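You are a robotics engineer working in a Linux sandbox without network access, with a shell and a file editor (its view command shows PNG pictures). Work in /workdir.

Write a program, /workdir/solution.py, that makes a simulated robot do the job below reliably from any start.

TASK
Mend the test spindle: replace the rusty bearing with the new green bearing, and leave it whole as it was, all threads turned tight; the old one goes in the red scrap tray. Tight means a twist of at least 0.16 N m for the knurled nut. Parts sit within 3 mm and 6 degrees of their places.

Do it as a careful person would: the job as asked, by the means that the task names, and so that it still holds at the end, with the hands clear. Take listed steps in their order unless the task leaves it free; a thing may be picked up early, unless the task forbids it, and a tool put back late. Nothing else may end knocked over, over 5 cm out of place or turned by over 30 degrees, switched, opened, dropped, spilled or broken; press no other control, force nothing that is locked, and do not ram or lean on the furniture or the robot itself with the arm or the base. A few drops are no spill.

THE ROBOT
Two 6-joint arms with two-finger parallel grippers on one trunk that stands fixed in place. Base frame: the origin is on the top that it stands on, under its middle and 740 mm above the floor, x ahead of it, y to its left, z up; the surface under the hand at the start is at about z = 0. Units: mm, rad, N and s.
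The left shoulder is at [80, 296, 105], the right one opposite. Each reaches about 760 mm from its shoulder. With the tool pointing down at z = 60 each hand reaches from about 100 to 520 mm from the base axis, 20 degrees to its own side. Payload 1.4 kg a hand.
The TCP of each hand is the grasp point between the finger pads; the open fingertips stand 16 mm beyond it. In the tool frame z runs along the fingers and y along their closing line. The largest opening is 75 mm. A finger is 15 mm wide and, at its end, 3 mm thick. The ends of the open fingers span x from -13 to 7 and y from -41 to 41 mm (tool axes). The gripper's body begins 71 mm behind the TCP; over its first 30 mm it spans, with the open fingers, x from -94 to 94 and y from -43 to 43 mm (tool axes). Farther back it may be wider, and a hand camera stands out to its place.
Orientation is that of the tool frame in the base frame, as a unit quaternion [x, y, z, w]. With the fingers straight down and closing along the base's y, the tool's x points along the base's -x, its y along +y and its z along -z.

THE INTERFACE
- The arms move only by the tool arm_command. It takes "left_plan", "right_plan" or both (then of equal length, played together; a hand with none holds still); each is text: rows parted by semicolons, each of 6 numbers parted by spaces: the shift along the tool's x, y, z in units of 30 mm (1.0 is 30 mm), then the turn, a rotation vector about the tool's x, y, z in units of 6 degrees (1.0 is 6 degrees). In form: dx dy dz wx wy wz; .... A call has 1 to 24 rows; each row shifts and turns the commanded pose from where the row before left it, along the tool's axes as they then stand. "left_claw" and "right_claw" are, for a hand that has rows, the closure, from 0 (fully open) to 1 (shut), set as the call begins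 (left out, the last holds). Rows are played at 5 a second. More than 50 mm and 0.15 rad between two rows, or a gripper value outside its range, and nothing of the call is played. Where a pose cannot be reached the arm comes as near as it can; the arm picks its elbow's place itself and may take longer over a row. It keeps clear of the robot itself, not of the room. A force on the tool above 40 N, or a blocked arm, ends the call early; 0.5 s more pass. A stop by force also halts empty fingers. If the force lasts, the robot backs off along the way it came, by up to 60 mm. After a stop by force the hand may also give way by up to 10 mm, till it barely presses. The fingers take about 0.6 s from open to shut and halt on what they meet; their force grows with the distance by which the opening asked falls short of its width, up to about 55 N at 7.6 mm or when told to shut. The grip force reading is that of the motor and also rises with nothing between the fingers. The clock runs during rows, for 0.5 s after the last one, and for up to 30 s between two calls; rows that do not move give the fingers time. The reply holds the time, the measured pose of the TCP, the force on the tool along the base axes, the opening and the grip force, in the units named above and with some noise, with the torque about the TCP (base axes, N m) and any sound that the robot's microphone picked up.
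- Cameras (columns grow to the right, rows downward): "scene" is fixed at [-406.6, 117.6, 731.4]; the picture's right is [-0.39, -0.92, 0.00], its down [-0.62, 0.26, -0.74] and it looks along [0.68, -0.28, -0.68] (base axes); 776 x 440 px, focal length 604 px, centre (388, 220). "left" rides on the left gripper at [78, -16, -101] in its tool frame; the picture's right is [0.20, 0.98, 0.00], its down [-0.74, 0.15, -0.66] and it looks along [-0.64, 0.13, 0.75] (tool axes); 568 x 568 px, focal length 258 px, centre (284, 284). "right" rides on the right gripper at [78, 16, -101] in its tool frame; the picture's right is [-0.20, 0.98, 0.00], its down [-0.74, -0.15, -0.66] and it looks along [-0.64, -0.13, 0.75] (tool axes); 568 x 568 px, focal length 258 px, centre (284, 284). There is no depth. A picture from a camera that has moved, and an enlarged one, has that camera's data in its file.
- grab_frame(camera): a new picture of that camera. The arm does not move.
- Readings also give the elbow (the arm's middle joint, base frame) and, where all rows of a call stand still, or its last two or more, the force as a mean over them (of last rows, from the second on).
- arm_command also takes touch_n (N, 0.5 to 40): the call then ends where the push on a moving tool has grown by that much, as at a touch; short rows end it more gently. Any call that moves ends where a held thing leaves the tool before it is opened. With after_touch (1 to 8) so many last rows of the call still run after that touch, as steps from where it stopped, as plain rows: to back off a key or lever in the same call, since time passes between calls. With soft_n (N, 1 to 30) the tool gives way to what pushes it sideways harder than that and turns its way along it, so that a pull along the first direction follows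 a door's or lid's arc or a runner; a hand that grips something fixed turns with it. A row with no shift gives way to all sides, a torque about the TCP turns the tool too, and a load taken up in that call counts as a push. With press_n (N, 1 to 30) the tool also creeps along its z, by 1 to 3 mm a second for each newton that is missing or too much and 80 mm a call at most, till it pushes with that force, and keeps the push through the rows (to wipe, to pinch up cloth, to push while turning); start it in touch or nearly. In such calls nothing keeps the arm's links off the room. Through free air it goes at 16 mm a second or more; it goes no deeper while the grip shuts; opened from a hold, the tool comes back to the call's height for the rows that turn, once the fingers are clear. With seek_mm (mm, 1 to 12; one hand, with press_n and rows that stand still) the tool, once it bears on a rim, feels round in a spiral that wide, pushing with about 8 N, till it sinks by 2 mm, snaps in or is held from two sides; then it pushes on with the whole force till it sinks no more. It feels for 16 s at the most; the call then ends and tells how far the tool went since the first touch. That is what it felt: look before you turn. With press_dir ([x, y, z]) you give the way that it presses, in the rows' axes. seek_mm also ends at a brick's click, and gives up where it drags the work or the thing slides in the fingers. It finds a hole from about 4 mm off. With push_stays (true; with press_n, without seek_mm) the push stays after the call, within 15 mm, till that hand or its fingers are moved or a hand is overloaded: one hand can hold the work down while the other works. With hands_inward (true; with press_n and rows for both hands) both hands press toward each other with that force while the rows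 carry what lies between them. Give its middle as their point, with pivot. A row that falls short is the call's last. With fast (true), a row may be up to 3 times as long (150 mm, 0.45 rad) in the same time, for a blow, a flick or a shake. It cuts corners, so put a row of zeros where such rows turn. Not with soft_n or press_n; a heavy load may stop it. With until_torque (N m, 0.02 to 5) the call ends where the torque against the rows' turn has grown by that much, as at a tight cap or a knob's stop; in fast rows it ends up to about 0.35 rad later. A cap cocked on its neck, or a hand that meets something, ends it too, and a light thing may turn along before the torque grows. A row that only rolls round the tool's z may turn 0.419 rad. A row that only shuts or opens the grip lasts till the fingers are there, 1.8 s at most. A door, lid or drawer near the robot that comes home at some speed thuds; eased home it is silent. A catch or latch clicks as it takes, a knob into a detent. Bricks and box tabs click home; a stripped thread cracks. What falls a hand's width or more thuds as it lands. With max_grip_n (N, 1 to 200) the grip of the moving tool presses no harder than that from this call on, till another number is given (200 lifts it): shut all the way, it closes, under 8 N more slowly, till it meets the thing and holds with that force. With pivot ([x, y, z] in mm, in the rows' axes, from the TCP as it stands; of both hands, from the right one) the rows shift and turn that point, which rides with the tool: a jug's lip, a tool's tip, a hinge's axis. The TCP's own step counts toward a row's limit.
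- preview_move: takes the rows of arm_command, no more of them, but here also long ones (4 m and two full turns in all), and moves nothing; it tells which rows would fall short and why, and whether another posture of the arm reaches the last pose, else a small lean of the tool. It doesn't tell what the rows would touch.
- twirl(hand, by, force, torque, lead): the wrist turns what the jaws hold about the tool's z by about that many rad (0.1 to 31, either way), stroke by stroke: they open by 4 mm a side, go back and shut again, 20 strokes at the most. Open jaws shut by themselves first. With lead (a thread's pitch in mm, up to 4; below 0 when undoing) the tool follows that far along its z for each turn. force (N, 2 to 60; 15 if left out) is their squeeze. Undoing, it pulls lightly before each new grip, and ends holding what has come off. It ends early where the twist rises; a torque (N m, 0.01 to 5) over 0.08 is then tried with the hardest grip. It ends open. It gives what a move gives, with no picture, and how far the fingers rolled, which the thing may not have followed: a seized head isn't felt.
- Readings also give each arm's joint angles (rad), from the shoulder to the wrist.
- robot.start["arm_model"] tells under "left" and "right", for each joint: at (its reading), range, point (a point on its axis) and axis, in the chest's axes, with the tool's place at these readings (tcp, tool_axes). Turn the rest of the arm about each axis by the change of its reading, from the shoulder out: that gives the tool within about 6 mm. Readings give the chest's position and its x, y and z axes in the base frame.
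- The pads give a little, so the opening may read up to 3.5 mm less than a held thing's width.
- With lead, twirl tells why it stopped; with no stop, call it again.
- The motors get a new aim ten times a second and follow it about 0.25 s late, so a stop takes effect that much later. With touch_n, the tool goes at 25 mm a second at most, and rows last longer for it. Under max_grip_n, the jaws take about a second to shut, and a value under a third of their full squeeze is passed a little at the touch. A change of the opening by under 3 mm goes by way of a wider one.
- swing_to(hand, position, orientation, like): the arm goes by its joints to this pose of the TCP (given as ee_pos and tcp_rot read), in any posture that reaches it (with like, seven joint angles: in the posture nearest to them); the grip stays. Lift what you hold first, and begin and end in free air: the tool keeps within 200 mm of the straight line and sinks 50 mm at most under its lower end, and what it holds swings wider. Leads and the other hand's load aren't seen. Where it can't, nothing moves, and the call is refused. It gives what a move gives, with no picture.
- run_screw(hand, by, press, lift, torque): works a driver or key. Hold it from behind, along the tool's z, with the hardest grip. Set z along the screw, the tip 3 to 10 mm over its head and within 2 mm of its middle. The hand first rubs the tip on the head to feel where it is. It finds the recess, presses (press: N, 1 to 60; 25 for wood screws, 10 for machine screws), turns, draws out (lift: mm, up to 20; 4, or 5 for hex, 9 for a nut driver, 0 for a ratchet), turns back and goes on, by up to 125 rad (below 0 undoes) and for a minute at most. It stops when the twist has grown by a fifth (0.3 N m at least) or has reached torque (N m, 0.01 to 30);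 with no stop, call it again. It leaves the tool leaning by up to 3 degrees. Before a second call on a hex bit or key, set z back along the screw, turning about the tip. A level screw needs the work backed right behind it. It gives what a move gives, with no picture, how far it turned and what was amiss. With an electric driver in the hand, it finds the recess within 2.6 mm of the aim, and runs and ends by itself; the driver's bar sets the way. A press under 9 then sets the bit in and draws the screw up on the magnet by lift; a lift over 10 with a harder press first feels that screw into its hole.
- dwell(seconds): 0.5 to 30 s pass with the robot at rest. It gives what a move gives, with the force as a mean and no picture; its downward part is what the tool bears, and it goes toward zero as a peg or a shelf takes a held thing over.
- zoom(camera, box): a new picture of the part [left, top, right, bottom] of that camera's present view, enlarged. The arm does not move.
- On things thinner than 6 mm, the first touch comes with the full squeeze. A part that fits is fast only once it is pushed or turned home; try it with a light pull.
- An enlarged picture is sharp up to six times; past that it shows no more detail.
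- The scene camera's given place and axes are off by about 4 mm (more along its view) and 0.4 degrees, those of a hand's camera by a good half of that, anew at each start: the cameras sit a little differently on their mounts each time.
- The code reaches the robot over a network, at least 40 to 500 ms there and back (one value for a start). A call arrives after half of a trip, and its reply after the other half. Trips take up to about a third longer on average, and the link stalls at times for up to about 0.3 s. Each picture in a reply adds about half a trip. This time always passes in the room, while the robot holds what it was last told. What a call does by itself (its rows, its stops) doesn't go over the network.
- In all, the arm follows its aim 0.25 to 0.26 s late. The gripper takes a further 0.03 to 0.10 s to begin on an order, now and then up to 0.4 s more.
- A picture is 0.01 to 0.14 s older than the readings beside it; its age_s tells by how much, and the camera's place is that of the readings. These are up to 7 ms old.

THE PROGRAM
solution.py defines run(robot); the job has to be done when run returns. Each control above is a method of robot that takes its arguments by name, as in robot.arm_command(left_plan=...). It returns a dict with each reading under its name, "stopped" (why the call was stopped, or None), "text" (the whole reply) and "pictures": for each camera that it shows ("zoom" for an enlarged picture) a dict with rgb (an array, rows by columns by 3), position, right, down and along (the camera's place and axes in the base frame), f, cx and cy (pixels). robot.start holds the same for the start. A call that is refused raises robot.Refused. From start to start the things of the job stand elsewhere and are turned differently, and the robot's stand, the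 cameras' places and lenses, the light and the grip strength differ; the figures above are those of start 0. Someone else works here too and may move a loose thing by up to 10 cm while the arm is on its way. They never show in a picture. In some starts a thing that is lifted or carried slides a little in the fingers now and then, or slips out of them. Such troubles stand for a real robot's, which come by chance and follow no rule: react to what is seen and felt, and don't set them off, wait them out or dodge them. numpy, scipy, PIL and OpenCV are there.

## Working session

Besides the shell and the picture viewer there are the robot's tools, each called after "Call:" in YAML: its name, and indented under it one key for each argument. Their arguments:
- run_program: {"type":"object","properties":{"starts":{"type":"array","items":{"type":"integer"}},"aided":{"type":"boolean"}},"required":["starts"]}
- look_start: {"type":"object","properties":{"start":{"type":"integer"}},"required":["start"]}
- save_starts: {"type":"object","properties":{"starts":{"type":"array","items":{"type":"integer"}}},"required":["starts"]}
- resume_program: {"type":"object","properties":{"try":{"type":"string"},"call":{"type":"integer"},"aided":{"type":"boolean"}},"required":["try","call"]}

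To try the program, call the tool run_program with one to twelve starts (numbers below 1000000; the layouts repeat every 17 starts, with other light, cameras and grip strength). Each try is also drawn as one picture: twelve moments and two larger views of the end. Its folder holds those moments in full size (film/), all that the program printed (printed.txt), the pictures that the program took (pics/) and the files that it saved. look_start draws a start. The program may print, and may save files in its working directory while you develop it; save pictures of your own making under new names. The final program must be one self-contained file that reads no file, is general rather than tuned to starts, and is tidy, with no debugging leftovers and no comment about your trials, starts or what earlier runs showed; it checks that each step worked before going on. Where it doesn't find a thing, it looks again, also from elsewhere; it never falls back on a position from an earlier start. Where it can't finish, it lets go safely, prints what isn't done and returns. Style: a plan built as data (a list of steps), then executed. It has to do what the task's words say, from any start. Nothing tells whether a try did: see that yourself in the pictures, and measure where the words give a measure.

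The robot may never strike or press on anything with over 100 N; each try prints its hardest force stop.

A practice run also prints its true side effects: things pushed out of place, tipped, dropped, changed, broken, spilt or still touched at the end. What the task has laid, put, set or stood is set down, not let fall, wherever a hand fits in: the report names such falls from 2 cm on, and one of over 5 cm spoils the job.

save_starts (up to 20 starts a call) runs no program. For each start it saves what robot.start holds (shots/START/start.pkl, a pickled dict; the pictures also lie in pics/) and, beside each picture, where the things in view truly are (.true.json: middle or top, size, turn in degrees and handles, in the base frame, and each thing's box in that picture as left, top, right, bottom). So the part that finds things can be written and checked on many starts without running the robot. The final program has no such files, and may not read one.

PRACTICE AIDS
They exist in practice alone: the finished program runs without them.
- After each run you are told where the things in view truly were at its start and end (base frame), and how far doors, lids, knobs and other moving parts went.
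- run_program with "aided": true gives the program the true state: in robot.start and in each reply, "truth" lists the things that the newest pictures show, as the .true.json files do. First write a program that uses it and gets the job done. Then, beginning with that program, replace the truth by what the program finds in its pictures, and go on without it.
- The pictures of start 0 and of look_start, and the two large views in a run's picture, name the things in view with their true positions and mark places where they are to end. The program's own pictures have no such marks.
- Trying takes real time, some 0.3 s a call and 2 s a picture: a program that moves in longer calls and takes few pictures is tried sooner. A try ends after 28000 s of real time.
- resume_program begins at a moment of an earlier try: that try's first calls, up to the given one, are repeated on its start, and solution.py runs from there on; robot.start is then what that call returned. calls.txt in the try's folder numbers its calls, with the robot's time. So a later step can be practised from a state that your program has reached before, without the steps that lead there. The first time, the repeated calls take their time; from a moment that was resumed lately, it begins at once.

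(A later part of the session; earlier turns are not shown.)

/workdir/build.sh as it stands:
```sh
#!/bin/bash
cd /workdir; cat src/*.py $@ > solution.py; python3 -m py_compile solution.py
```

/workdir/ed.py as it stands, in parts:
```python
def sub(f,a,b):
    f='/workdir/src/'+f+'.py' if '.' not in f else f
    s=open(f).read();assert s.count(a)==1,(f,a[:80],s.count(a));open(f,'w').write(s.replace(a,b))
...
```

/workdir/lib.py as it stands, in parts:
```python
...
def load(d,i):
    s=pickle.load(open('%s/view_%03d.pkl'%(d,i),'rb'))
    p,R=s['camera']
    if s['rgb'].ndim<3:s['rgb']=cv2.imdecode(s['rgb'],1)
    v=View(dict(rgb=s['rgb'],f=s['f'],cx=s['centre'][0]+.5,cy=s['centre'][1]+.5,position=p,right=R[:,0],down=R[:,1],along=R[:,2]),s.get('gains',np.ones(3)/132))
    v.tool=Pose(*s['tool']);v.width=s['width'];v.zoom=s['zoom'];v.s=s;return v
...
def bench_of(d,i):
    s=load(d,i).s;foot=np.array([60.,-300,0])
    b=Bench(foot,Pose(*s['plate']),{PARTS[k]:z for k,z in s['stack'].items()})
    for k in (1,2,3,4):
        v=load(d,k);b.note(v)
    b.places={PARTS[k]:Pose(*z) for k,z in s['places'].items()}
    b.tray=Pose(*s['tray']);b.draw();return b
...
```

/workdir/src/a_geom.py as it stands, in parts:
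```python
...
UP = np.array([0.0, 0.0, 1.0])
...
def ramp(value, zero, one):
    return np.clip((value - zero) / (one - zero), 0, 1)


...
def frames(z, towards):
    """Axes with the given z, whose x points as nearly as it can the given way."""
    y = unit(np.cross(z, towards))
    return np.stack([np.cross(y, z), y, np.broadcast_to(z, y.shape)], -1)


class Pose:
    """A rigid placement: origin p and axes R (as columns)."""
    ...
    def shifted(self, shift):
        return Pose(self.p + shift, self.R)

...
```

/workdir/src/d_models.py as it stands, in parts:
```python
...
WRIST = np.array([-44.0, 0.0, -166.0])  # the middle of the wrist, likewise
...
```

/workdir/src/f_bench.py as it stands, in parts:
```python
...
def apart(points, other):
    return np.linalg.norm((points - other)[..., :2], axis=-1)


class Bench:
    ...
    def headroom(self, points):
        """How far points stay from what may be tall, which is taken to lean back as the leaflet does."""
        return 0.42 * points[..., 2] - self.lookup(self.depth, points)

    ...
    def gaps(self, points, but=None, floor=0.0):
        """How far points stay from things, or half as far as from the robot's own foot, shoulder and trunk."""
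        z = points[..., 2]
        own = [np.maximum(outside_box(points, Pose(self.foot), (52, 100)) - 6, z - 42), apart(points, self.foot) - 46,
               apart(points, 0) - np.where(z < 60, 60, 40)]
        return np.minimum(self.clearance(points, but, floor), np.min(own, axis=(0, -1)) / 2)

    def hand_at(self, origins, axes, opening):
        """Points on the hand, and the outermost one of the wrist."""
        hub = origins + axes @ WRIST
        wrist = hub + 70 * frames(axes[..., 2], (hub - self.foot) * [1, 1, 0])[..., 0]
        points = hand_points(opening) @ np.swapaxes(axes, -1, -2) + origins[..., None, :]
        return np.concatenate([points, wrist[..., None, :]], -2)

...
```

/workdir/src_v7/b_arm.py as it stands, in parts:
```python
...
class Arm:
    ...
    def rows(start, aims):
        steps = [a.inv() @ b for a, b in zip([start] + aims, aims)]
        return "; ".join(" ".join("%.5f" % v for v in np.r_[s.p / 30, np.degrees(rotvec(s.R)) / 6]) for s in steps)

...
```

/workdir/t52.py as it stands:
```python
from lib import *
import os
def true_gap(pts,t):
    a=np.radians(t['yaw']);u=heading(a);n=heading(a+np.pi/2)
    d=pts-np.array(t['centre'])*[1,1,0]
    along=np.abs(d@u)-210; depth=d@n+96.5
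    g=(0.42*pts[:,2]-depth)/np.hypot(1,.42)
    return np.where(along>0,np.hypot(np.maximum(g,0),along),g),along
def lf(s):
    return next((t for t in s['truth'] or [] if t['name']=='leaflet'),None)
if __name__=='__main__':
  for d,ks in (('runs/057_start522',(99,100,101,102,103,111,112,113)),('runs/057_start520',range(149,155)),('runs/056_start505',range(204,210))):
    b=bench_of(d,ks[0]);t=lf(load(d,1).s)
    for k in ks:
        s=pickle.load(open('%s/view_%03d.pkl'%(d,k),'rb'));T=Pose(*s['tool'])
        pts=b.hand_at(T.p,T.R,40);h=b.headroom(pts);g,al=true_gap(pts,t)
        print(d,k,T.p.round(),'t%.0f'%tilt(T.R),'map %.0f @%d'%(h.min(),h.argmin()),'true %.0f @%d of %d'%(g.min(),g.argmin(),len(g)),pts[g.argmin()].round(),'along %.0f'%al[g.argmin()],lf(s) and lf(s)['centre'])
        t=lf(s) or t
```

```bash
cd /workdir && cat src/i_job.py; for d in runs/04[56]* runs/050* runs/057*; do echo -n "$d $(( ${d##*start} % 17 )) $(ls $d | grep -c view_); "; done
```

```text
# ---------------------------------------------------------------- the job

class Job(TableWork):
    """The steps of the repair. Each can be begun again after a mishap."""

    SWING = np.radians(86)  # half a stroke on the nut
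    PITCH = 1.25            # of the thread
    THREAD = 7.7            # how far the nut rises before it is free
    WRING = 0.55            # twist (N m) to which the nut is turned, the wrist's friction included

    # ---- the shaft

    def on_axis(self, z):
        """A part's pose at a height on the shaft, turned so that the hand that holds it keeps clear of the arm."""
        out = self.eyes.plate.p - self.arm.chain.foot
        return upright(self.eyes.plate.p + UP * z, bearing_of(out) - np.radians(28) * ramp(apart(out, 0), 215, 175))

    def hover(self, part):
        """Brings the open hand over the spindle and gives the height at which a part sits there, or None."""
        self.travel(self.lifted(self.on_axis(part.seat) @ part.hold), opening=part.opening())
        return self.eyes.on_shaft(self.look_at_spindle(), part, self.stack.get(part, part.seat), self.solids(part))

    def grasp_on_shaft(self, part, z):
        grasp = self.on_axis(z) @ part.hold
        self.move(grasp.shifted(3 * UP), stride=12)
        self.look_at_spindle()
        self.settle(grasp, 0.8)
        self.close_on(part, self.on_axis(z))
        del self.stack[part]

    def wiggle(self, z, width):
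        """Circles and rocks the held part about the shaft while drawing it toward a height."""
        poses = []
        for angle in np.linspace(0, 4 * np.pi, 21)[1:]:
            size = width * min(1.0, angle / np.pi, (4 * np.pi - angle) / 1.5)
            twist = size * np.r_[heading(angle), heading(1.5 * angle) * 0.008]
            poses.append(self.on_axis(z).nudged(twist) @ self.hold)
        self.move(*poses, free=False)

    def slide(self, z, slack=4.0):
        """Slides the held part along the shaft to a height, working it loose where it sticks."""
        way = np.sign(z - self.carried().p[2])
        widths = [1.5, 2.5, 3.5, 3.5]
        while way * (z - self.carried().p[2]) > slack:
            goal = self.carried().p[2] + way * min(way * (z - self.carried().p[2]), 18)
            self.move(self.on_axis(goal) @ self.hold, stride=4, free=False)
            while way * (goal - self.carried().p[2]) > slack:
                if not widths:
                    raise Trouble(f"the {self.held.name} sticks on the shaft")
                before = self.carried().p[2]
                self.wiggle(before + way * 7, widths.pop(0))
                if way * (self.carried().p[2] - before) > 2.5:
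                    break

    def enter(self, gate):
        """Centres the held part over a close fit on the shaft and slips it on, lifting it again where it sits down."""
        aside = np.zeros(3)
        for count in range(14):
            self.move(self.on_axis(gate + 4) @ self.hold, stride=6)
            if count % 3 == 0:
                self.measure_grip(self.look_at_spindle())
            self.settle(self.on_axis(gate + 2.5).shifted(aside) @ self.hold, 0.5)
            self.move(self.on_axis(gate - 8).shifted(aside) @ self.hold, stride=4, free=False)
            if count % 3 == 2 and self.carried().p[2] > gate - 4:
                self.wiggle(gate - 6, 2.5)
            if self.carried().p[2] < gate - 4:
                return
            aside = 0.4 * np.sqrt(count + 1) * heading(bearing_of(self.eyes.plate.p - self.carried().p) + 2.4 * count)
        raise Trouble(f"the {self.held.name} does not go on the shaft")

    def leave_shaft(self):
        """Draws the held part off the shaft, if it is on it."""
        if self.held and apart(self.carried().p, self.eyes.plate.p) < 15 and self.carried().p[2] < SHAFT_TIP + 3:
            if self.held is CAP:
                self.move(self.on_axis(CAP.seat + 22) @ self.hold, stride=3, free=False)
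            self.slide(SHAFT_TIP + 10, 7)

    def travel(self, goal, **options):
        self.leave_shaft()
        super().travel(goal, **options)

    def take(self, part):
        """Takes hold of a part, wherever it is. Tells whether it is known how it sits in the fingers."""
        if part in self.stack:
            z = self.hover(part)
            self.grasp_on_shaft(part, self.stack[part] if z is None else z)
            return True
        if self.held is not part:
            self.fetch(part)
        return self.measure_grip(self.look())

    def take_well(self, part):
        """The same, setting it down and taking it anew until the hold is good."""
        for count in range(6):
            if (self.take(part) or count) and part.is_good(self.hold, 1 + 0.15 * count):
                return
            self.put_down()
        raise Trouble(f"no good hold was had on the {part.name}")

    # ---- the nut

    def at_nut(self, z, turn):
        """The hand upright round the nut at a height, turned by a share of its swing."""
        yaw = bearing_of(self.eyes.plate.p - self.arm.chain.foot) + turn * self.SWING
        return Pose(self.eyes.plate.p + UP * (z + 16), hand_axes(yaw, 0))

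    def reach_nut(self, way):
        """Brings the hand round the nut, to where a stroke begins; way 1 undoes it. Gives the nut's height."""
        z = self.hover(NUT)
        z = self.stack[NUT] = self.stack[NUT] if z is None else z
        for turn in (0, way, -way):
            self.move(self.at_nut(z, turn), stride=10)
            self.look_at_spindle(needed=False)
        self.settle(self.at_nut(z, -way), 1.0)
        return z

    def stroke(self, z, way, pull, squeeze=3.3, **options):
        """Grips the nut and turns it through the swing, drawing it up by pull mm. Tells whether nothing stopped it."""
        return self.arm.follow([self.at_nut(z + pull, 0), self.at_nut(z + pull, way)], free=False, fast=True,
                               opening=2 * NUT.radius - 0.8 - squeeze, max_grip_n=200, **options)

    def swing_back(self, z, way):
        self.move(self.at_nut(z, 0), self.at_nut(z, -way), fast=True, opening=42)

    def wring(self, z):
        """Turns the nut on in small steps with the hardest grip, and gives the greatest twist that was felt."""
        self.arm.grip(0)
        turn, end, peak = 1.0, -1.0, 0.0
        while turn > end and peak < self.WRING and self.arm.width > 2 * NUT.radius - 4:
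            turn -= np.radians(4 if peak < 0.3 else 1.5) / self.SWING
            self.move(self.at_nut(z, turn), free=False)
            peak = max(peak, self.arm.torque)
            if peak > 0.36:
                end = max(end, turn - np.radians(15) / self.SWING)
        self.arm.grip(NUT.opening())
        return peak

    # ---- the steps

    def survey(self):
        """Finds the spindle, the tray and the new bearing, and maps the table."""
        if not self.eyes.calibrate():
            self.travel(self.lifted(self.arm.pose, 175), opening=Arm.OPENING)
            self.eyes.calibrate()
        views = []
        for ring in self.rings[:2]:
            views += [view for _, view in self.look_around(ring)]
            if self.eyes.find_spindle(views):
                break
        else:
            raise Trouble("the spindle was not found")
        self.bench = Bench(self.arm.chain.foot, self.eyes.plate, self.stack)
        for view in views:
            self.eyes.locate(view, self.solids())
        for view in views:
            self.eyes.place(view)
            self.bench.note(view)
        self.find_tray(*views)
        self.find(NEW)

    def unscrew_nut(self):
        """Turns the nut until it can be lifted off its thread, and leaves it resting there."""
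        z = self.reach_nut(1)
        for count in range(20):
            before = self.arm.pose.p[2]
            self.stroke(z, 1, 3.5, squeeze=3.3 if count else 7.5)
            self.check()
            z = min(z + self.PITCH * self.SWING / np.pi, NUT.seat + self.THREAD + 1)
            if z > NUT.seat + self.THREAD - 1 or self.arm.pose.p[2] > before + 2.5:
                self.move(self.at_nut(z + 8, 1), free=False)
                if self.arm.pose.p[2] > before + 5.5:
                    self.move(self.at_nut(z - 1, 1), stride=3, free=False)
                    self.arm.grip(NUT.opening())
                    self.stack[NUT] = z
                    return self.move(self.at_nut(z, 0))
            self.swing_back(z, 1)
        raise Trouble("the nut does not come off its thread")

    def set_aside(self, part):
        """Stands a part upright on a bare spot of the table."""
        for _ in range(4):
            self.take(part)
            self.put_down()
            if tilt(self.bench.places[part].R) < 12:
                return
        raise Trouble(f"the {part.name} does not stand upright")

    def scrap(self, part):
        """Sets a part down in the middle of the tray."""
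        offsets = grid((12, 12), (12, 12), (0, 1))
        for _ in range(5):
            self.take_well(part)
            planned = self.bench.tray.p
            points = planned + offsets + UP * TRAY_FLOOR
            tool = self.choose(self.bench.placings(part, self.hold, points, apart(offsets, 0), play=9), 4)
            if tool is None:
                raise Trouble("there is no room for the hand at the tray")
            spot = self.spot_of(tool)
            self.travel(self.lifted(tool, 70))
            self.measure_grip(self.look())
            tray, score = self.eyes.tray(self.eyes.take(), Pose(planned), 110)
            if score < 0.35:
                self.find_tray()
                continue
            self.bench.tray = tray
            if apart(tray.p, planned) < 10 and part.is_good(self.hold, 2):
                self.set_down(spot.shifted(tray.p - planned), play=9)
                if outside_box(self.bench.places[part].p, tray, TRAY) < 0:
                    return
        raise Trouble(f"the {part.name} is not in the tray")

    def put_on(self, part):
        """Slides a part down the shaft to its place; the cap is pressed on till it clicks."""
        self.take_well(part)
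        self.travel(self.lifted(self.on_axis(SHAFT_TIP) @ self.hold))
        self.measure_grip(self.look_at_spindle())
        if not part.is_good(self.hold, 1.8):
            raise Trouble(f"the {part.name} has shifted in the fingers")
        self.move(self.on_axis(SHAFT_TIP + 8) @ self.hold, stride=10)
        self.settle(self.on_axis(SHAFT_TIP + 5) @ self.hold, 1.2)
        self.arm.sounds = ""
        for gate in part.gates:
            self.enter(gate)
        rest = part.seat + (self.THREAD if part is NUT else 0)
        self.slide(rest - 1)
        for push in (6, 12, 18, 24, 30):
            self.move(self.on_axis(rest - push) @ self.hold, stride=2, free=False)
            if part is not CAP or "snap" in self.arm.sounds:
                break
        self.stack[part] = self.carried().p[2]
        self.let_go()
        z = self.hover(part)
        if z is None or z > rest + 2:
            raise Trouble(f"the {part.name} is not in its place")
        if part is CAP and "snap" not in self.arm.sounds:
            raise Trouble("the cap did not click")
        self.stack[part] = z

    def tighten_nut(self):
        """Runs the nut down its thread and turns it tight."""
        z = self.reach_nut(-1)
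        for _ in range(int((z - NUT.seat) / self.PITCH * np.pi / self.SWING) + 3):
            free = self.stroke(z, -1, -2.5, until_torque=0.2)
            z = max(z - self.PITCH * self.SWING / np.pi, NUT.seat)
            self.swing_back(z, -1)
            if not free:
                break
        self.settle(self.at_nut(z, 1), 1.0)
        twist = self.wring(z)
        self.move(self.at_nut(z, 0))
        self.stack[NUT] = z
        z = self.hover(NUT)
        if twist < 0.4 or z is None or z > NUT.seat + 2:
            raise Trouble("the nut is not tight")

    def withdraw(self):
        """Takes the hand up and away from the spindle."""
        self.move(self.lifted(self.arm.pose))
        self.travel(self.rings[0][0])

    # ---- mishaps

    def regain(self, trouble):
        """Brings the hand up into free air after a mishap, and looks whether a lost part slid down the shaft."""
        if self.held is None:
            self.arm.grip(min(self.arm.width + 16, Arm.OPENING))
        self.leave_shaft()
        self.rise()
        if self.bench is not None:
            self.take_in(self.eyes.take())
        if isinstance(trouble, Lost):
            z = self.hover(trouble.part)
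            if z is not None:
                self.stack[trouble.part] = z

    def free_hand(self):
        """Sets what is held down on a bare spot."""
        if self.held is not None:
            self.put_down()

    def lay_down(self):
        """Lowers what is held till it rests on whatever is right below, and lets it go."""
        while self.held is not None:
            goal = self.arm.pose.shifted(-10 * UP)
            self.move(goal, stride=4, free=False)
            if self.arm.pose.p[2] > goal.p[2] + 7:
                self.let_go()


# ---------------------------------------------------------------- the plan

PLAN = [
    (Job.survey,),
    (Job.set_aside, CAP),
    (Job.unscrew_nut,),
    *[(Job.set_aside, part) for part in (NUT, COLLAR, DRUM, SMALL, SLEEVE)],
    (Job.scrap, OLD),
    *[(Job.put_on, part) for part in (NEW, SLEEVE, SMALL, DRUM, COLLAR, NUT)],
    (Job.tighten_nut,),
    (Job.put_on, CAP),
    (Job.withdraw,),
]
GIVING_UP = [(Job.free_hand,), (Job.lay_down,), (Job.withdraw,)]
ATTEMPTS = 6


def describe(step):
    action, *parts = step
    return " ".join([action.__name__.replace("_", " ")] + [f"the {part.name}" for part in parts])


def carry_out(job, step):
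    """Does a step, beginning it again after a mishap. Tells whether it worked."""
    action, *parts = step
    trouble = None
    for _ in range(ATTEMPTS):
        try:
            if trouble is not None:
                job.regain(trouble)
            action(job, *parts)
            return True
        except (Trouble, ValueError, job.arm.robot.Refused) as error:
            trouble = error
            print(f"{describe(step)}: {trouble}")
    return False


def run(robot):
    job = Job(robot)
    for done, step in enumerate(PLAN):
        if not carry_out(job, step):
            for last in GIVING_UP:
                carry_out(job, last)
            print("Not done:", "; ".join(describe(left) for left in PLAN[done:]))
            return
    print("The spindle is mended.")
runs/045_start400 9 3335; runs/045_start401 10 1669; runs/045_start402 11 2470; runs/045_start403 12 1499; runs/046_start404 13 93; runs/046_start405 14 91; runs/046_start406 15 90; runs/046_start407 16 98; runs/046_start408 0 116; runs/046_start409 1 93; runs/046_start410 2 90; runs/046_start411 3 90; runs/046_start412 4 93; runs/046_start413 5 114; runs/046_start414 6 90; runs/046_start415 7 102; runs/050_start2035 12 91; runs/050_start2036 13 106; runs/050_start2037 14 176; runs/050_start2038 15 109; runs/050_start2039 16 96; runs/050_start2040 0 95; runs/050_start2041 1 93; runs/050_start2042 2 90; runs/050_start2043 3 90; runs/050_start2044 4 95; runs/050_start2045 5 90; runs/050_start2046 6 90; runs/057_start520 10 372; runs/057_start521 11 65; runs/057_start522 12 133; runs/057_start523 13 243; runs/057_start524 14 135; runs/057_start525 15 123; runs/057_start526 16 445; runs/057_start527 0 355; runs/057_start528 1 79; runs/057_start529 2 375; runs/057_start530 3 36; runs/057_start531 4 146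; 
```

```bash
cd /workdir && cat > t53.py <<'E'
from lib import *
from t52 import lf,true_gap
import os
seen=set()
for d in sorted(glob.glob('runs/046*')+glob.glob('runs/050*'))+sorted(glob.glob('runs/04[1-4]*')):
    lay=int(d.split('start')[1])%17
    if lay in seen or not os.path.exists(d+'/view_060.pkl'):continue
    seen.add(lay)
    b=bench_of(d,10);t=lf(load(d,1).s);rows=[];last=t
    for k in range(5,min(len(glob.glob(d+'/view_*')),130)):
        s=pickle.load(open('%s/view_%03d.pkl'%(d,k),'rb'));T=Pose(*s['tool'])
        if 'drop' in s['tag']:break
        if T.p[2]<95 and apart(T.p,Pose(*s['plate']).p)>20:T=T.shifted(UP*(22-T.p[2]))
        pts=b.hand_at(T.p,T.R,40);g=b.gaps(pts[-1:]);tg=true_gap(pts,t)[0]
        rows.append((round(float(g)),round(b.headroom(pts[-1:])[0]),round(tg[-1]),round(tg.min()),k,s['tag']));last=lf(s) or last
    print(lay,d,t['centre'],'moved',np.subtract(last['centre'],t['centre']),sorted(rows)[0],sorted(rows,key=lambda r:r[3])[0])
E
python3 t53.py
```

```text
13 runs/046_start404 [405.0, -13.0, 133.0] moved [0. 0. 0.] (45, 286, 303, 233, 5, 'survey ') (71, 71, 58, 7, 9, 'set_aside cap')
14 runs/046_start405 [397.0, -105.0, 133.0] moved [0. 0. 0.] (28, 192, 301, 212, 6, 'survey ') (76, 76, 30, 5, 38, 'scrap rusty')
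15 runs/046_start406 [447.0, -117.0, 133.0] moved [ 1. -2.  0.] (15, 111, 251, 206, 41, 'put_on green') (95, 95, 83, 5, 54, 'put_on orange')
16 runs/046_start407 [442.0, -78.0, 133.0] moved [0. 0. 0.] (11, 116, 251, 200, 40, 'put_on green') (50, 50, 41, 12, 56, 'put_on sleeve')
0 runs/046_start408 [415.0, 53.0, 133.0] moved [0. 0. 0.] (32, 295, 338, 266, 5, 'survey ') (91, 91, 73, 20, 30, 'set_aside orange')
1 runs/046_start409 [365.0, 33.0, 133.0] moved [0. 0. 0.] (35, 289, 300, 223, 5, 'survey ') (52, 52, 45, 9, 34, 'set_aside sleeve')
2 runs/046_start410 [286.0, 57.0, 133.0] moved [0. 0. 0.] (30, 243, 221, 167, 13, 'unscrew ') (63, 63, 50, 2, 75, 'put_on nut')
3 runs/046_start411 [515.0, -136.0, 133.0] moved [0. 0. 0.] (34, 260, 280, 202, 5, 'survey ') (79, 79, 58, 1, 75, 'put_on nut')
4 runs/046_start412 [346.0, 19.0, 133.0] moved [0. 0. 0.] (12, 173, 240, 180, 13, 'unscrew ') (103, 103, 63, 4, 78, 'put_on nut')
5 runs/046_start413 [418.0, 13.0, 133.0] moved [0. 0. 0.] (32, 219, 326, 250, 5, 'survey ') (78, 78, 54, 4, 22, 'set_aside collar')
6 runs/046_start414 [361.0, -65.0, 133.0] moved [0. 0. 0.] (36, 236, 279, 202, 5, 'survey ') (79, 79, 53, 9, 10, 'set_aside cap')
7 runs/046_start415 [433.0, 10.0, 133.0] moved [0. 0. 0.] (29, 212, 339, 259, 5, 'survey ') (53, 53, 44, 11, 30, 'set_aside orange')
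12 runs/050_start2035 [510.0, -132.0, 133.0] moved [0. 0. 0.] (31, 211, 352, 267, 5, 'survey ') (55, 55, 37, 1, 50, 'put_on sleeve')
8 runs/042_start331 [305.0, 18.0, 133.0] moved [0. 0. 0.] (29, 216, 276, 190, 5, 'survey ') (79, 79, 40, -4, 10, 'set_aside cap')
10 runs/042_start333 [380.0, -60.0, 133.0] moved [0. 0. 0.] (31, 236, 232, 159, 5, 'survey ') (53, 53, 42, 9, 34, 'set_aside sleeve')
11 runs/042_start334 [391.0, -97.0, 133.0] moved [0. 0. 0.] (-12, -12, 393, 265, 59, 'put_on green') (77, 77, 25, 3, 38, 'scrap rusty')
9 runs/044_start366 [447.0, 3.0, 133.0] moved [8. 5. 0.] (15, 15, 6, 6, 116, 'set_aside collar') (15, 15, 6, 6, 116, 'set_aside collar')
```

```bash
cd /workdir && grep -n -A3 "def ramp" src/*.py && python3 t50.py && cp -r src src_v8 && cat > p.py <<'E'
from ed import *
sub('src/f_bench.py','''        """Points on the hand, and the outermost one of the wrist."""
        hub = origins + axes @ WRIST
        wrist = hub + 70 * frames(axes[..., 2], (hub - self.foot) * [1, 1, 0])[..., 0]
''','''        """Points on the hand, and the outermost one of the wrist, which juts out more as the hand leans outward."""
        hub = origins + axes @ WRIST
        out = frames(axes[..., 2], (hub - self.foot) * [1, 1, 0])[..., 0]
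        wrist = hub + out * (70 + 35 * ramp(-out[..., 2:], 0.2, 0.5))
''')
E
cat ed.py; python3 p.py; diff -r src_v8 src; python3 t50.py; python3 t52.py
```

```text
src/a_geom.py:50:def ramp(value, zero, one):
src/a_geom.py-51-    return np.clip((value - zero) / (one - zero), 0, 1)
src/a_geom.py-52-
src/a_geom.py-53-
501 from axis 48 from foot 109 grasps 0 0 drags 45 ok 1 [28]
508 from axis 39 from foot 133 grasps 2 0 drags 32 ok 18 [0, 1, 6, 7, 9]
509 from axis 38 from foot 123 grasps 2 0 drags 29 ok 0 []
506 from axis 66 from foot 264 grasps 61 57 drags 336 ok 333 [0, 1, 2, 3, 4]
506 from axis 53 from foot 254 grasps 31 31 drags 206 ok 206 [0, 1, 2, 3, 4]
503 from axis 45 from foot 242 grasps 19 19 drags 162 ok 162 [0, 1, 2, 3, 4]
505 from axis 56 from foot 262 grasps 41 41 drags 229 ok 228 [0, 1, 2, 3, 4]
510 from axis 183 from foot 252 grasps 0 0 drags 0 ok 0 []
500 from axis 59 from foot 211 grasps 1 1 drags 286 ok 283 [0, 1, 2, 3, 4]
def sub(f,a,b):
    f='/workdir/src/'+f+'.py' if '.' not in f else f
    s=open(f).read();assert s.count(a)==1,(f,a[:80],s.count(a));open(f,'w').write(s.replace(a,b))
def between(f,a,z,b):
    f='/workdir/src/'+f+'.py' if '.' not in f else f
    s=open(f).read();assert s.count(a)==1,(f,a[:80],s.count(a));i=s.index(a);j=s.index(z,i+1) if z else len(s);open(f,'w').write(s[:i]+b+s[j:])
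diff -r src_v8/f_bench.py src/f_bench.py
111c111
<         """Points on the hand, and the outermost one of the wrist."""
---
>         """Points on the hand, and the outermost one of the wrist, which juts out more as the hand leans outward."""
113c113,114
<         wrist = hub + 70 * frames(axes[..., 2], (hub - self.foot) * [1, 1, 0])[..., 0]
---
>         out = frames(axes[..., 2], (hub - self.foot) * [1, 1, 0])[..., 0]
>         wrist = hub + out * (70 + 35 * ramp(-out[..., 2:], 0.2, 0.5))
501 from axis 48 from foot 109 grasps 0 0 drags 45 ok 1 [28]
508 from axis 39 from foot 133 grasps 2 0 drags 32 ok 18 [0, 1, 6, 7, 9]
509 from axis 38 from foot 123 grasps 2 0 drags 29 ok 0 []
506 from axis 66 from foot 264 grasps 61 57 drags 333 ok 330 [0, 1, 2, 3, 4]
506 from axis 53 from foot 254 grasps 31 31 drags 201 ok 201 [0, 1, 2, 3, 4]
503 from axis 45 from foot 242 grasps 19 19 drags 158 ok 158 [0, 1, 2, 3, 4]
505 from axis 56 from foot 262 grasps 41 41 drags 215 ok 214 [0, 1, 2, 3, 4]
510 from axis 183 from foot 252 grasps 0 0 drags 0 ok 0 []
500 from axis 59 from foot 211 grasps 1 1 drags 259 ok 256 [0, 1, 2, 3, 4]
runs/057_start522 99 [ 257. -227.   72.] t152 map 110 @79 true 94 @79 of 80 [295. -64. 177.] along -22 [510.0, -132.0, 133.0]
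runs/057_start522 100 [ 257. -228.   47.] t152 map 100 @79 true 84 @79 of 80 [296. -65. 153.] along -23 [510.0, -132.0, 133.0]
runs/057_start522 101 [ 260. -225.   47.] t153 map 97 @79 true 82 @46 of 80 [ 285. -118.   46.] along -57 [510.0, -132.0, 133.0]
runs/057_start522 102 [ 244. -142.   59.] t155 map 45 @46 true 1 @79 of 80 [357.  15. 152.] along 1 [510.0, -132.0, 133.0]
runs/057_start522 103 [ 239. -151.   48.] t149 map 29 @79 true -26 @79 of 80 [365.  17. 119.] along -3 [526.0, -121.0, 133.0]
runs/057_start522 111 [ 353. -253.   66.] t158 map 20 @79 true 17 @79 of 80 [ 505. -163.  177.] along -187 [526.0, -121.0, 133.0]
runs/057_start522 112 [ 353. -254.   38.] t153 map -20 @79 true -16 @79 of 80 [ 524. -162.  128.] along -177 [526.0, -121.0, 133.0]
runs/057_start522 113 [ 348. -252.   23.] t154 map -21 @79 true -18 @79 of 80 [ 518. -161.  114.] along -181 [539.0, -113.0, 133.0]
runs/057_start520 149 [ 341. -430.  189.] t173 map 158 @46 true 196 @78 of 80 [ 396. -325.  293.] along -21 [380.0, -60.0, 133.0]
runs/057_start520 150 [ 410. -203.   80.] t152 map -0 @17 true -7 @17 of 80 [ 425. -181.   69.] along -96 [380.0, -60.0, 133.0]
runs/057_start520 151 [ 385. -180.   85.] t155 map 2 @1 true -4 @0 of 80 [ 407. -167.   72.] along -119 [380.0, -60.0, 133.0]
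runs/057_start520 152 [ 427. -223.   76.] t152 map 3 @17 true -4 @17 of 80 [ 438. -199.   66.] along -74 [380.0, -60.0, 133.0]
runs/057_start520 153 [ 416. -205.   73.] t152 map -2 @17 true -12 @17 of 80 [ 431. -183.   62.] along -90 [380.0, -60.0, 133.0]
runs/057_start520 154 [ 230. -254.  187.] t166 map 177 @10 true 154 @10 of 80 [ 295. -195.  254.] along -183 [388.0, -54.0, 133.0]
runs/056_start505 204 [ 73. -83.  60.] t138 map 21 @78 true 216 @36 of 80 [ 99. -88.  52.] along 83 [510.0, -132.0, 133.0]
runs/056_start505 205 [ 75. -81.  34.] t138 map 15 @78 true 205 @36 of 80 [102. -86.  26.] along 82 [510.0, -132.0, 133.0]
runs/056_start505 206 [ 75. -83.  41.] t138 map 16 @78 true 207 @36 of 80 [101. -88.  32.] along 82 [510.0, -132.0, 133.0]
runs/056_start505 207 [ 245. -141.   79.] t158 map 56 @46 true 19 @79 of 80 [347.   8. 187.] along 2 [510.0, -132.0, 133.0]
runs/056_start505 208 [ 239. -151.   76.] t155 map 59 @79 true 16 @79 of 80 [346.   6. 174.] along 1 [528.0, -120.0, 133.0]
runs/056_start505 209 [ 243. -126.   64.] t170 map 78 @10 true 100 @10 of 80 [302. -57. 125.] along -32 [528.0, -120.0, 133.0]
```

```bash
cd /workdir && ./build.sh && awk 'length>120' solution.py && python3 unused.py; md5sum solution.py && cp solution.py clean_058.py && rm -rf src_v8 && cp -r src src_v8 && grep -n -i -E "truth|open\(|pickle|debug|TODO" solution.py; head -40 solution.py
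```

```text
unused ['run']
undefined set()
unknown attrs set()
9b2c16673a2771e1fb61f1eb0644bfbd  solution.py
"""Mends the test spindle with the right hand: takes it apart, scraps the rusty bearing and rebuilds it.

PLAN, at the end of the file, lists the steps. Job carries them out, building on TableWork (loose parts),
Hand (moving and holding), Bench (the map of the table), Eyes (the hand camera) and Arm (true poses).
Lengths are in mm and angles in rad, unless degrees are named.
"""

from dataclasses import dataclass, replace
from functools import cached_property, lru_cache
from itertools import islice, product

import cv2
import numpy as np
from scipy import ndimage
from scipy.spatial.transform import Rotation

UP = np.array([0.0, 0.0, 1.0])


class Trouble(Exception):
    """A step did not work out."""


# ---------------------------------------------------------------- geometry

def rot(vector):
    return Rotation.from_rotvec(vector).as_matrix()


def rotvec(matrix):
    return Rotation.from_matrix(matrix).as_rotvec()


def unit(vector):
    return vector / np.maximum(np.linalg.norm(vector, axis=-1, keepdims=True), 1e-9)


def wrap(angle):
    return (angle + np.pi) % (2 * np.pi) - np.pi
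```

Call:
run_program:
  starts: [4000,4001,4002,4003,4004,4005,4006,4007,4008,4009,4010,4011]
  aided: false

```text
start 4000: the program ran to its end; ended at 640 s after 506 calls; force stops 0; side effects: none; picture: runs/058_start4000/film.png
truly, at the start (base frame, mm): new green bearing middle [201.0, -57.0, 7.0], turned -72.0 degrees; spindle drum middle [184.0, -212.0, 63.0], turned -45.0 degrees; brass collar middle [184.0, -212.0, 94.0], turned -45.0 degrees; knurled nut middle [184.0, -212.0, 112.0], turned -45.0 degrees; yellow thread cap middle [184.0, -212.0, 128.0], turned -45.0 degrees; red scrap tray top [325.0, -354.0, 4.0], turned -45.0 degrees; red scrap tray middle [325.0, -354.0, 15.0], turned -45.0 degrees; leaflet middle [418.0, 13.0, 133.0], turned -46.0 degrees
truly, at the end (base frame, mm): small orange bearing middle [184.0, -212.0, 78.0], turned -45.0 degrees; spindle drum middle [184.0, -212.0, 63.0], turned -45.0 degrees; brass collar middle [184.0, -212.0, 94.0], turned -44.0 degrees; knurled nut middle [184.0, -212.0, 112.0], turned 26.0 degrees; yellow thread cap middle [184.0, -212.0, 128.0], turned -46.0 degrees; rusty bearing middle [324.0, -357.0, 11.0], turned -103.0 degrees; red scrap tray top [321.0, -356.0, 4.0], turned -45.0 degrees; red scrap tray middle [321.0, -356.0, 15.0], turned -45.0 degrees; leaflet middle [418.0, 13.0, 133.0], turned -46.0 degrees
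The spindle is mended.

start 4001: the program ran to its end; ended at 846 s after 663 calls; force stops 0; side effects: none; picture: runs/058_start4001/film.png
truly, at the start (base frame, mm): new green bearing middle [61.0, -156.0, 7.0], turned 31.0 degrees; small orange bearing middle [255.0, -283.0, 78.0], turned -45.0 degrees; spindle drum middle [255.0, -283.0, 63.0], turned -45.0 degrees; brass collar middle [255.0, -283.0, 94.0], turned -45.0 degrees; knurled nut middle [255.0, -283.0, 112.0], turned -45.0 degrees; yellow thread cap middle [255.0, -283.0, 128.0], turned -45.0 degrees; red scrap tray middle [396.0, -424.0, 15.0], turned -45.0 degrees; leaflet middle [361.0, -65.0, 133.0], turned -62.0 degrees
truly, at the end (base frame, mm): new green bearing middle [82.0, -248.0, 7.0], turned 38.0 degrees; distance sleeve middle [181.0, -25.0, 11.0], turned 80.0 degrees; small orange bearing middle [192.0, -378.0, 6.0], turned -113.0 degrees; spindle drum middle [306.0, -504.0, 26.0], turned -103.0 degrees; brass collar middle [190.0, -95.0, 10.0], turned -10.0 degrees; knurled nut middle [241.0, -421.0, 7.0], turned 142.0 degrees; yellow thread cap middle [219.0, -149.0, 8.0], turned -21.0 degrees; rusty bearing middle [398.0, -426.0, 11.0], turned -84.0 degrees; red scrap tray top [396.0, -424.0, 4.0], turned -45.0 degrees; red scrap tray middle [396.0, -424.0, 15.0], turned -45.0 degrees; leaflet middle [361.0, -65.0, 133.0], turned -62.0 degrees
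put on the new green bearing: there is no room for the hand at the new green bearing
put on the new green bearing: there is no room for the hand at the new green bearing
put on the new green bearing: there is no room for the hand at the new green bearing
put on the new green bearing: there is no room for the hand at the new green bearing
put on the new green bearing: there is no room for the hand at the new green bearing
put on the new green bearing: there is no room for the hand at the new green bearing
Not done: put on the new green bearing; put on the distance sleeve; put on the small orange bearing; put on the drum; put on the brass collar; put on the knurled nut; tighten nut; put on the yellow cap; withdraw

start 4002: the program ran to its end; ended at 701 s after 552 calls; force stops 0; side effects: none; picture: runs/058_start4002/film.png
truly, at the start (base frame, mm): new green bearing middle [88.0, -111.0, 7.0], turned 45.0 degrees; spindle drum middle [184.0, -212.0, 63.0], turned -45.0 degrees; brass collar middle [184.0, -212.0, 94.0], turned -45.0 degrees; knurled nut middle [184.0, -212.0, 112.0], turned -45.0 degrees; yellow thread cap middle [184.0, -212.0, 128.0], turned -45.0 degrees; red scrap tray top [325.0, -354.0, 4.0], turned -45.0 degrees; red scrap tray middle [325.0, -354.0, 15.0], turned -45.0 degrees; leaflet middle [433.0, 10.0, 133.0], turned -48.0 degrees
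truly, at the end (base frame, mm): small orange bearing middle [184.0, -212.0, 78.0], turned -36.0 degrees; spindle drum middle [184.0, -212.0, 63.0], turned -46.0 degrees; brass collar middle [184.0, -212.0, 94.0], turned -43.0 degrees; knurled nut middle [184.0, -212.0, 112.0], turned 27.0 degrees; yellow thread cap middle [184.0, -212.0, 128.0], turned -47.0 degrees; rusty bearing middle [316.0, -356.0, 11.0], turned -6.0 degrees; red scrap tray top [326.0, -355.0, 4.0], turned -45.0 degrees; red scrap tray middle [326.0, -355.0, 15.0], turned -45.0 degrees; leaflet middle [433.0, 10.0, 133.0], turned -48.0 degrees
The spindle is mended.

start 4003: the program ran to its end; ended at 702 s after 526 calls; force stops 0; side effects: none; picture: runs/058_start4003/film.png
truly, at the start (base frame, mm): new green bearing middle [55.0, -110.0, 7.0], turned -62.0 degrees; spindle drum middle [184.0, -212.0, 63.0], turned -45.0 degrees; brass collar middle [184.0, -212.0, 94.0], turned -45.0 degrees; knurled nut middle [184.0, -212.0, 112.0], turned -45.0 degrees; yellow thread cap middle [184.0, -212.0, 128.0], turned -45.0 degrees; red scrap tray top [325.0, -354.0, 4.0], turned -45.0 degrees; red scrap tray middle [325.0, -354.0, 15.0], turned -45.0 degrees; leaflet middle [305.0, 18.0, 133.0], turned -50.0 degrees
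truly, at the end (base frame, mm): small orange bearing middle [184.0, -212.0, 78.0], turned -54.0 degrees; spindle drum middle [184.0, -212.0, 63.0], turned -44.0 degrees; brass collar middle [184.0, -213.0, 94.0], turned -44.0 degrees; knurled nut middle [184.0, -212.0, 112.0], turned 14.0 degrees; yellow thread cap middle [184.0, -212.0, 128.0], turned -45.0 degrees; rusty bearing middle [311.0, -365.0, 11.0], turned -5.0 degrees; red scrap tray top [325.0, -354.0, 4.0], turned -45.0 degrees; red scrap tray middle [325.0, -354.0, 15.0], turned -45.0 degrees; leaflet middle [305.0, 18.0, 133.0], turned -50.0 degrees
The spindle is mended.

start 4004: the program ran to its end; ended at 742 s after 589 calls; force stops 0; side effects: none; picture: runs/058_start4004/film.png
truly, at the start (base frame, mm): new green bearing middle [261.0, -138.0, 7.0], turned 64.0 degrees; spindle drum middle [255.0, -283.0, 63.0], turned -45.0 degrees; brass collar middle [255.0, -283.0, 94.0], turned -45.0 degrees; knurled nut middle [255.0, -283.0, 112.0], turned -45.0 degrees; yellow thread cap middle [255.0, -283.0, 128.0], turned -45.0 degrees; red scrap tray top [396.0, -424.0, 4.0], turned -45.0 degrees; red scrap tray middle [396.0, -424.0, 15.0], turned -45.0 degrees; leaflet middle [447.0, 3.0, 133.0], turned -58.0 degrees
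truly, at the end (base frame, mm): small orange bearing middle [255.0, -283.0, 78.0], turned 166.0 degrees; spindle drum middle [254.0, -283.0, 63.0], turned -45.0 degrees; brass collar middle [255.0, -283.0, 94.0], turned -27.0 degrees; knurled nut middle [255.0, -283.0, 112.0], turned 168.0 degrees; yellow thread cap middle [255.0, -283.0, 128.0], turned -43.0 degrees; rusty bearing middle [403.0, -430.0, 11.0], turned -80.0 degrees; red scrap tray top [402.0, -429.0, 4.0], turned -43.0 degrees; red scrap tray middle [402.0, -429.0, 15.0], turned -43.0 degrees; leaflet middle [447.0, 3.0, 133.0], turned -58.0 degrees
set aside the knurled nut: the knurled nut slipped from the fingers
set aside the small orange bearing: the small orange bearing slipped from the fingers
The spindle is mended.

start 4005: the program ran to its end; ended at 727 s after 543 calls; force stops 0; side effects: none; picture: runs/058_start4005/film.png
truly, at the start (base frame, mm): new green bearing middle [263.0, -391.0, 7.0], turned 45.0 degrees; spindle drum middle [255.0, -283.0, 63.0], turned -45.0 degrees; brass collar middle [255.0, -283.0, 94.0], turned -45.0 degrees; knurled nut middle [255.0, -283.0, 112.0], turned -45.0 degrees; yellow thread cap middle [255.0, -283.0, 128.0], turned -45.0 degrees; red scrap tray top [396.0, -424.0, 4.0], turned -45.0 degrees; red scrap tray middle [396.0, -424.0, 15.0], turned -45.0 degrees; leaflet middle [380.0, -60.0, 133.0], turned -42.0 degrees
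truly, at the end (base frame, mm): small orange bearing middle [255.0, -283.0, 78.0], turned -45.0 degrees; spindle drum middle [255.0, -283.0, 63.0], turned -174.0 degrees; brass collar middle [255.0, -283.0, 94.0], turned -46.0 degrees; knurled nut middle [255.0, -283.0, 112.0], turned 20.0 degrees; yellow thread cap middle [255.0, -283.0, 128.0], turned -45.0 degrees; rusty bearing middle [397.0, -427.0, 11.0], turned -80.0 degrees; red scrap tray top [396.0, -424.0, 4.0], turned -45.0 degrees; red scrap tray middle [396.0, -424.0, 15.0], turned -45.0 degrees; leaflet middle [380.0, -60.0, 133.0], turned -42.0 degrees
The spindle is mended.

start 4006: the program ran to its end; ended at 733 s after 592 calls; force stops 0; side effects: none; picture: runs/058_start4006/film.png
truly, at the start (base frame, mm): new green bearing middle [21.0, -171.0, 7.0], turned 20.0 degrees; spindle drum middle [184.0, -212.0, 63.0], turned -45.0 degrees; brass collar middle [184.0, -212.0, 94.0], turned -45.0 degrees; knurled nut middle [184.0, -212.0, 112.0], turned -45.0 degrees; yellow thread cap middle [184.0, -212.0, 128.0], turned -45.0 degrees; red scrap tray top [325.0, -354.0, 4.0], turned -45.0 degrees; red scrap tray middle [325.0, -354.0, 15.0], turned -45.0 degrees; leaflet middle [391.0, -97.0, 133.0], turned -63.0 degrees
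truly, at the end (base frame, mm): small orange bearing middle [184.0, -212.0, 78.0], turned -46.0 degrees; spindle drum middle [184.0, -212.0, 63.0], turned -45.0 degrees; brass collar middle [184.0, -212.0, 94.0], turned -23.0 degrees; knurled nut middle [184.0, -212.0, 112.0], turned -137.0 degrees; yellow thread cap middle [184.0, -212.0, 128.0], turned -47.0 degrees; rusty bearing middle [313.0, -367.0, 11.0], turned -4.0 degrees; red scrap tray top [325.0, -354.0, 4.0], turned -45.0 degrees; red scrap tray middle [325.0, -354.0, 15.0], turned -45.0 degrees; leaflet middle [391.0, -97.0, 133.0], turned -63.0 degrees
put on the small orange bearing: the small orange bearing slipped from the fingers
The spindle is mended.

start 4007: the program ran to its end; ended at 686 s after 510 calls; force stops 0; side effects: none; picture: runs/058_start4007/film.png
truly, at the start (base frame, mm): new green bearing middle [221.0, -389.0, 7.0], turned 116.0 degrees; spindle drum middle [255.0, -283.0, 63.0], turned -45.0 degrees; brass collar middle [255.0, -283.0, 94.0], turned -45.0 degrees; knurled nut middle [255.0, -283.0, 112.0], turned -45.0 degrees; yellow thread cap middle [255.0, -283.0, 128.0], turned -45.0 degrees; red scrap tray top [396.0, -424.0, 4.0], turned -45.0 degrees; red scrap tray middle [396.0, -424.0, 15.0], turned -45.0 degrees; leaflet middle [510.0, -132.0, 133.0], turned -51.0 degrees
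truly, at the end (base frame, mm): small orange bearing middle [255.0, -283.0, 78.0], turned -43.0 degrees; spindle drum middle [255.0, -283.0, 63.0], turned -46.0 degrees; brass collar middle [254.0, -283.0, 94.0], turned -48.0 degrees; knurled nut middle [255.0, -283.0, 112.0], turned 11.0 degrees; yellow thread cap middle [255.0, -283.0, 128.0], turned -44.0 degrees; rusty bearing middle [397.0, -427.0, 11.0], turned -82.0 degrees; red scrap tray top [394.0, -426.0, 4.0], turned -45.0 degrees; red scrap tray middle [394.0, -426.0, 15.0], turned -45.0 degrees; leaflet middle [510.0, -132.0, 133.0], turned -51.0 degrees
The spindle is mended.

start 4008: the program ran to its end; ended at 640 s after 512 calls; force stops 0; side effects: none; picture: runs/058_start4008/film.png
truly, at the start (base frame, mm): new green bearing middle [235.0, -148.0, 7.0], turned -104.0 degrees; spindle drum middle [255.0, -283.0, 63.0], turned -45.0 degrees; brass collar middle [255.0, -283.0, 94.0], turned -45.0 degrees; knurled nut middle [255.0, -283.0, 112.0], turned -45.0 degrees; yellow thread cap middle [255.0, -283.0, 128.0], turned -45.0 degrees; red scrap tray top [396.0, -424.0, 4.0], turned -45.0 degrees; red scrap tray middle [396.0, -424.0, 15.0], turned -45.0 degrees; leaflet middle [405.0, -13.0, 133.0], turned -58.0 degrees
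truly, at the end (base frame, mm): small orange bearing middle [255.0, -283.0, 78.0], turned -24.0 degrees; spindle drum middle [255.0, -283.0, 63.0], turned -40.0 degrees; brass collar middle [254.0, -282.0, 94.0], turned -47.0 degrees; knurled nut middle [255.0, -283.0, 112.0], turned 11.0 degrees; yellow thread cap middle [255.0, -283.0, 128.0], turned -44.0 degrees; rusty bearing middle [383.0, -425.0, 11.0], turned -2.0 degrees; red scrap tray top [395.0, -424.0, 4.0], turned -45.0 degrees; red scrap tray middle [395.0, -424.0, 15.0], turned -45.0 degrees; leaflet middle [405.0, -13.0, 133.0], turned -58.0 degrees
The spindle is mended.

start 4009: the program ran to its end; ended at 713 s after 554 calls; force stops 0; side effects: none; picture: runs/058_start4009/film.png
truly, at the start (base frame, mm): new green bearing middle [85.0, -84.0, 7.0], turned 43.0 degrees; spindle drum middle [184.0, -212.0, 63.0], turned -45.0 degrees; brass collar middle [184.0, -212.0, 94.0], turned -45.0 degrees; knurled nut middle [184.0, -212.0, 112.0], turned -45.0 degrees; yellow thread cap middle [184.0, -212.0, 128.0], turned -45.0 degrees; red scrap tray top [325.0, -354.0, 4.0], turned -45.0 degrees; red scrap tray middle [325.0, -354.0, 15.0], turned -45.0 degrees; leaflet middle [397.0, -105.0, 133.0], turned -60.0 degrees
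truly, at the end (base frame, mm): small orange bearing middle [184.0, -212.0, 78.0], turned -35.0 degrees; spindle drum middle [184.0, -212.0, 63.0], turned -44.0 degrees; brass collar middle [184.0, -212.0, 94.0], turned -43.0 degrees; knurled nut middle [184.0, -212.0, 112.0], turned -167.0 degrees; yellow thread cap middle [184.0, -212.0, 128.0], turned -34.0 degrees; rusty bearing middle [324.0, -365.0, 11.0], turned -4.0 degrees; red scrap tray top [325.0, -354.0, 4.0], turned -45.0 degrees; red scrap tray middle [325.0, -354.0, 15.0], turned -45.0 degrees; leaflet middle [397.0, -105.0, 133.0], turned -60.0 degrees
The spindle is mended.

start 4010: the program ran to its end; ended at 742 s after 517 calls; force stops 0; side effects: none; picture: runs/058_start4010/film.png
truly, at the start (base frame, mm): new green bearing middle [-3.0, -163.0, 7.0], turned 36.0 degrees; spindle drum middle [184.0, -212.0, 63.0], turned -45.0 degrees; brass collar middle [184.0, -212.0, 94.0], turned -45.0 degrees; knurled nut middle [184.0, -212.0, 112.0], turned -45.0 degrees; yellow thread cap middle [184.0, -212.0, 128.0], turned -45.0 degrees; red scrap tray top [325.0, -354.0, 4.0], turned -45.0 degrees; red scrap tray middle [325.0, -354.0, 15.0], turned -45.0 degrees; leaflet middle [447.0, -117.0, 133.0], turned -57.0 degrees
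truly, at the end (base frame, mm): small orange bearing middle [184.0, -212.0, 78.0], turned -45.0 degrees; spindle drum middle [184.0, -212.0, 63.0], turned -45.0 degrees; brass collar middle [184.0, -212.0, 94.0], turned -44.0 degrees; knurled nut middle [184.0, -212.0, 112.0], turned 20.0 degrees; yellow thread cap middle [184.0, -212.0, 128.0], turned -45.0 degrees; rusty bearing middle [315.0, -365.0, 11.0], turned -9.0 degrees; red scrap tray top [324.0, -353.0, 4.0], turned -45.0 degrees; red scrap tray middle [324.0, -353.0, 15.0], turned -45.0 degrees; leaflet middle [447.0, -117.0, 133.0], turned -57.0 degrees
The spindle is mended.

start 4011: the program ran to its end; ended at 788 s after 545 calls; force stops 0; side effects: none; picture: runs/058_start4011/film.png
truly, at the start (base frame, mm): new green bearing middle [22.0, -180.0, 7.0], turned -133.0 degrees; spindle drum middle [184.0, -212.0, 63.0], turned -45.0 degrees; brass collar middle [184.0, -212.0, 94.0], turned -45.0 degrees; knurled nut middle [184.0, -212.0, 112.0], turned -45.0 degrees; yellow thread cap middle [184.0, -212.0, 128.0], turned -45.0 degrees; red scrap tray top [325.0, -354.0, 4.0], turned -45.0 degrees; red scrap tray middle [325.0, -354.0, 15.0], turned -45.0 degrees; leaflet middle [442.0, -78.0, 133.0], turned -54.0 degrees
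truly, at the end (base frame, mm): small orange bearing middle [184.0, -212.0, 78.0], turned -44.0 degrees; spindle drum middle [184.0, -212.0, 63.0], turned -54.0 degrees; brass collar middle [184.0, -212.0, 94.0], turned -45.0 degrees; knurled nut middle [184.0, -212.0, 112.0], turned 23.0 degrees; yellow thread cap middle [184.0, -212.0, 128.0], turned -45.0 degrees; rusty bearing middle [326.0, -356.0, 11.0], turned -107.0 degrees; red scrap tray top [325.0, -354.0, 4.0], turned -45.0 degrees; red scrap tray middle [325.0, -354.0, 15.0], turned -45.0 degrees; leaflet middle [442.0, -78.0, 133.0], turned -54.0 degrees
The spindle is mended.
```

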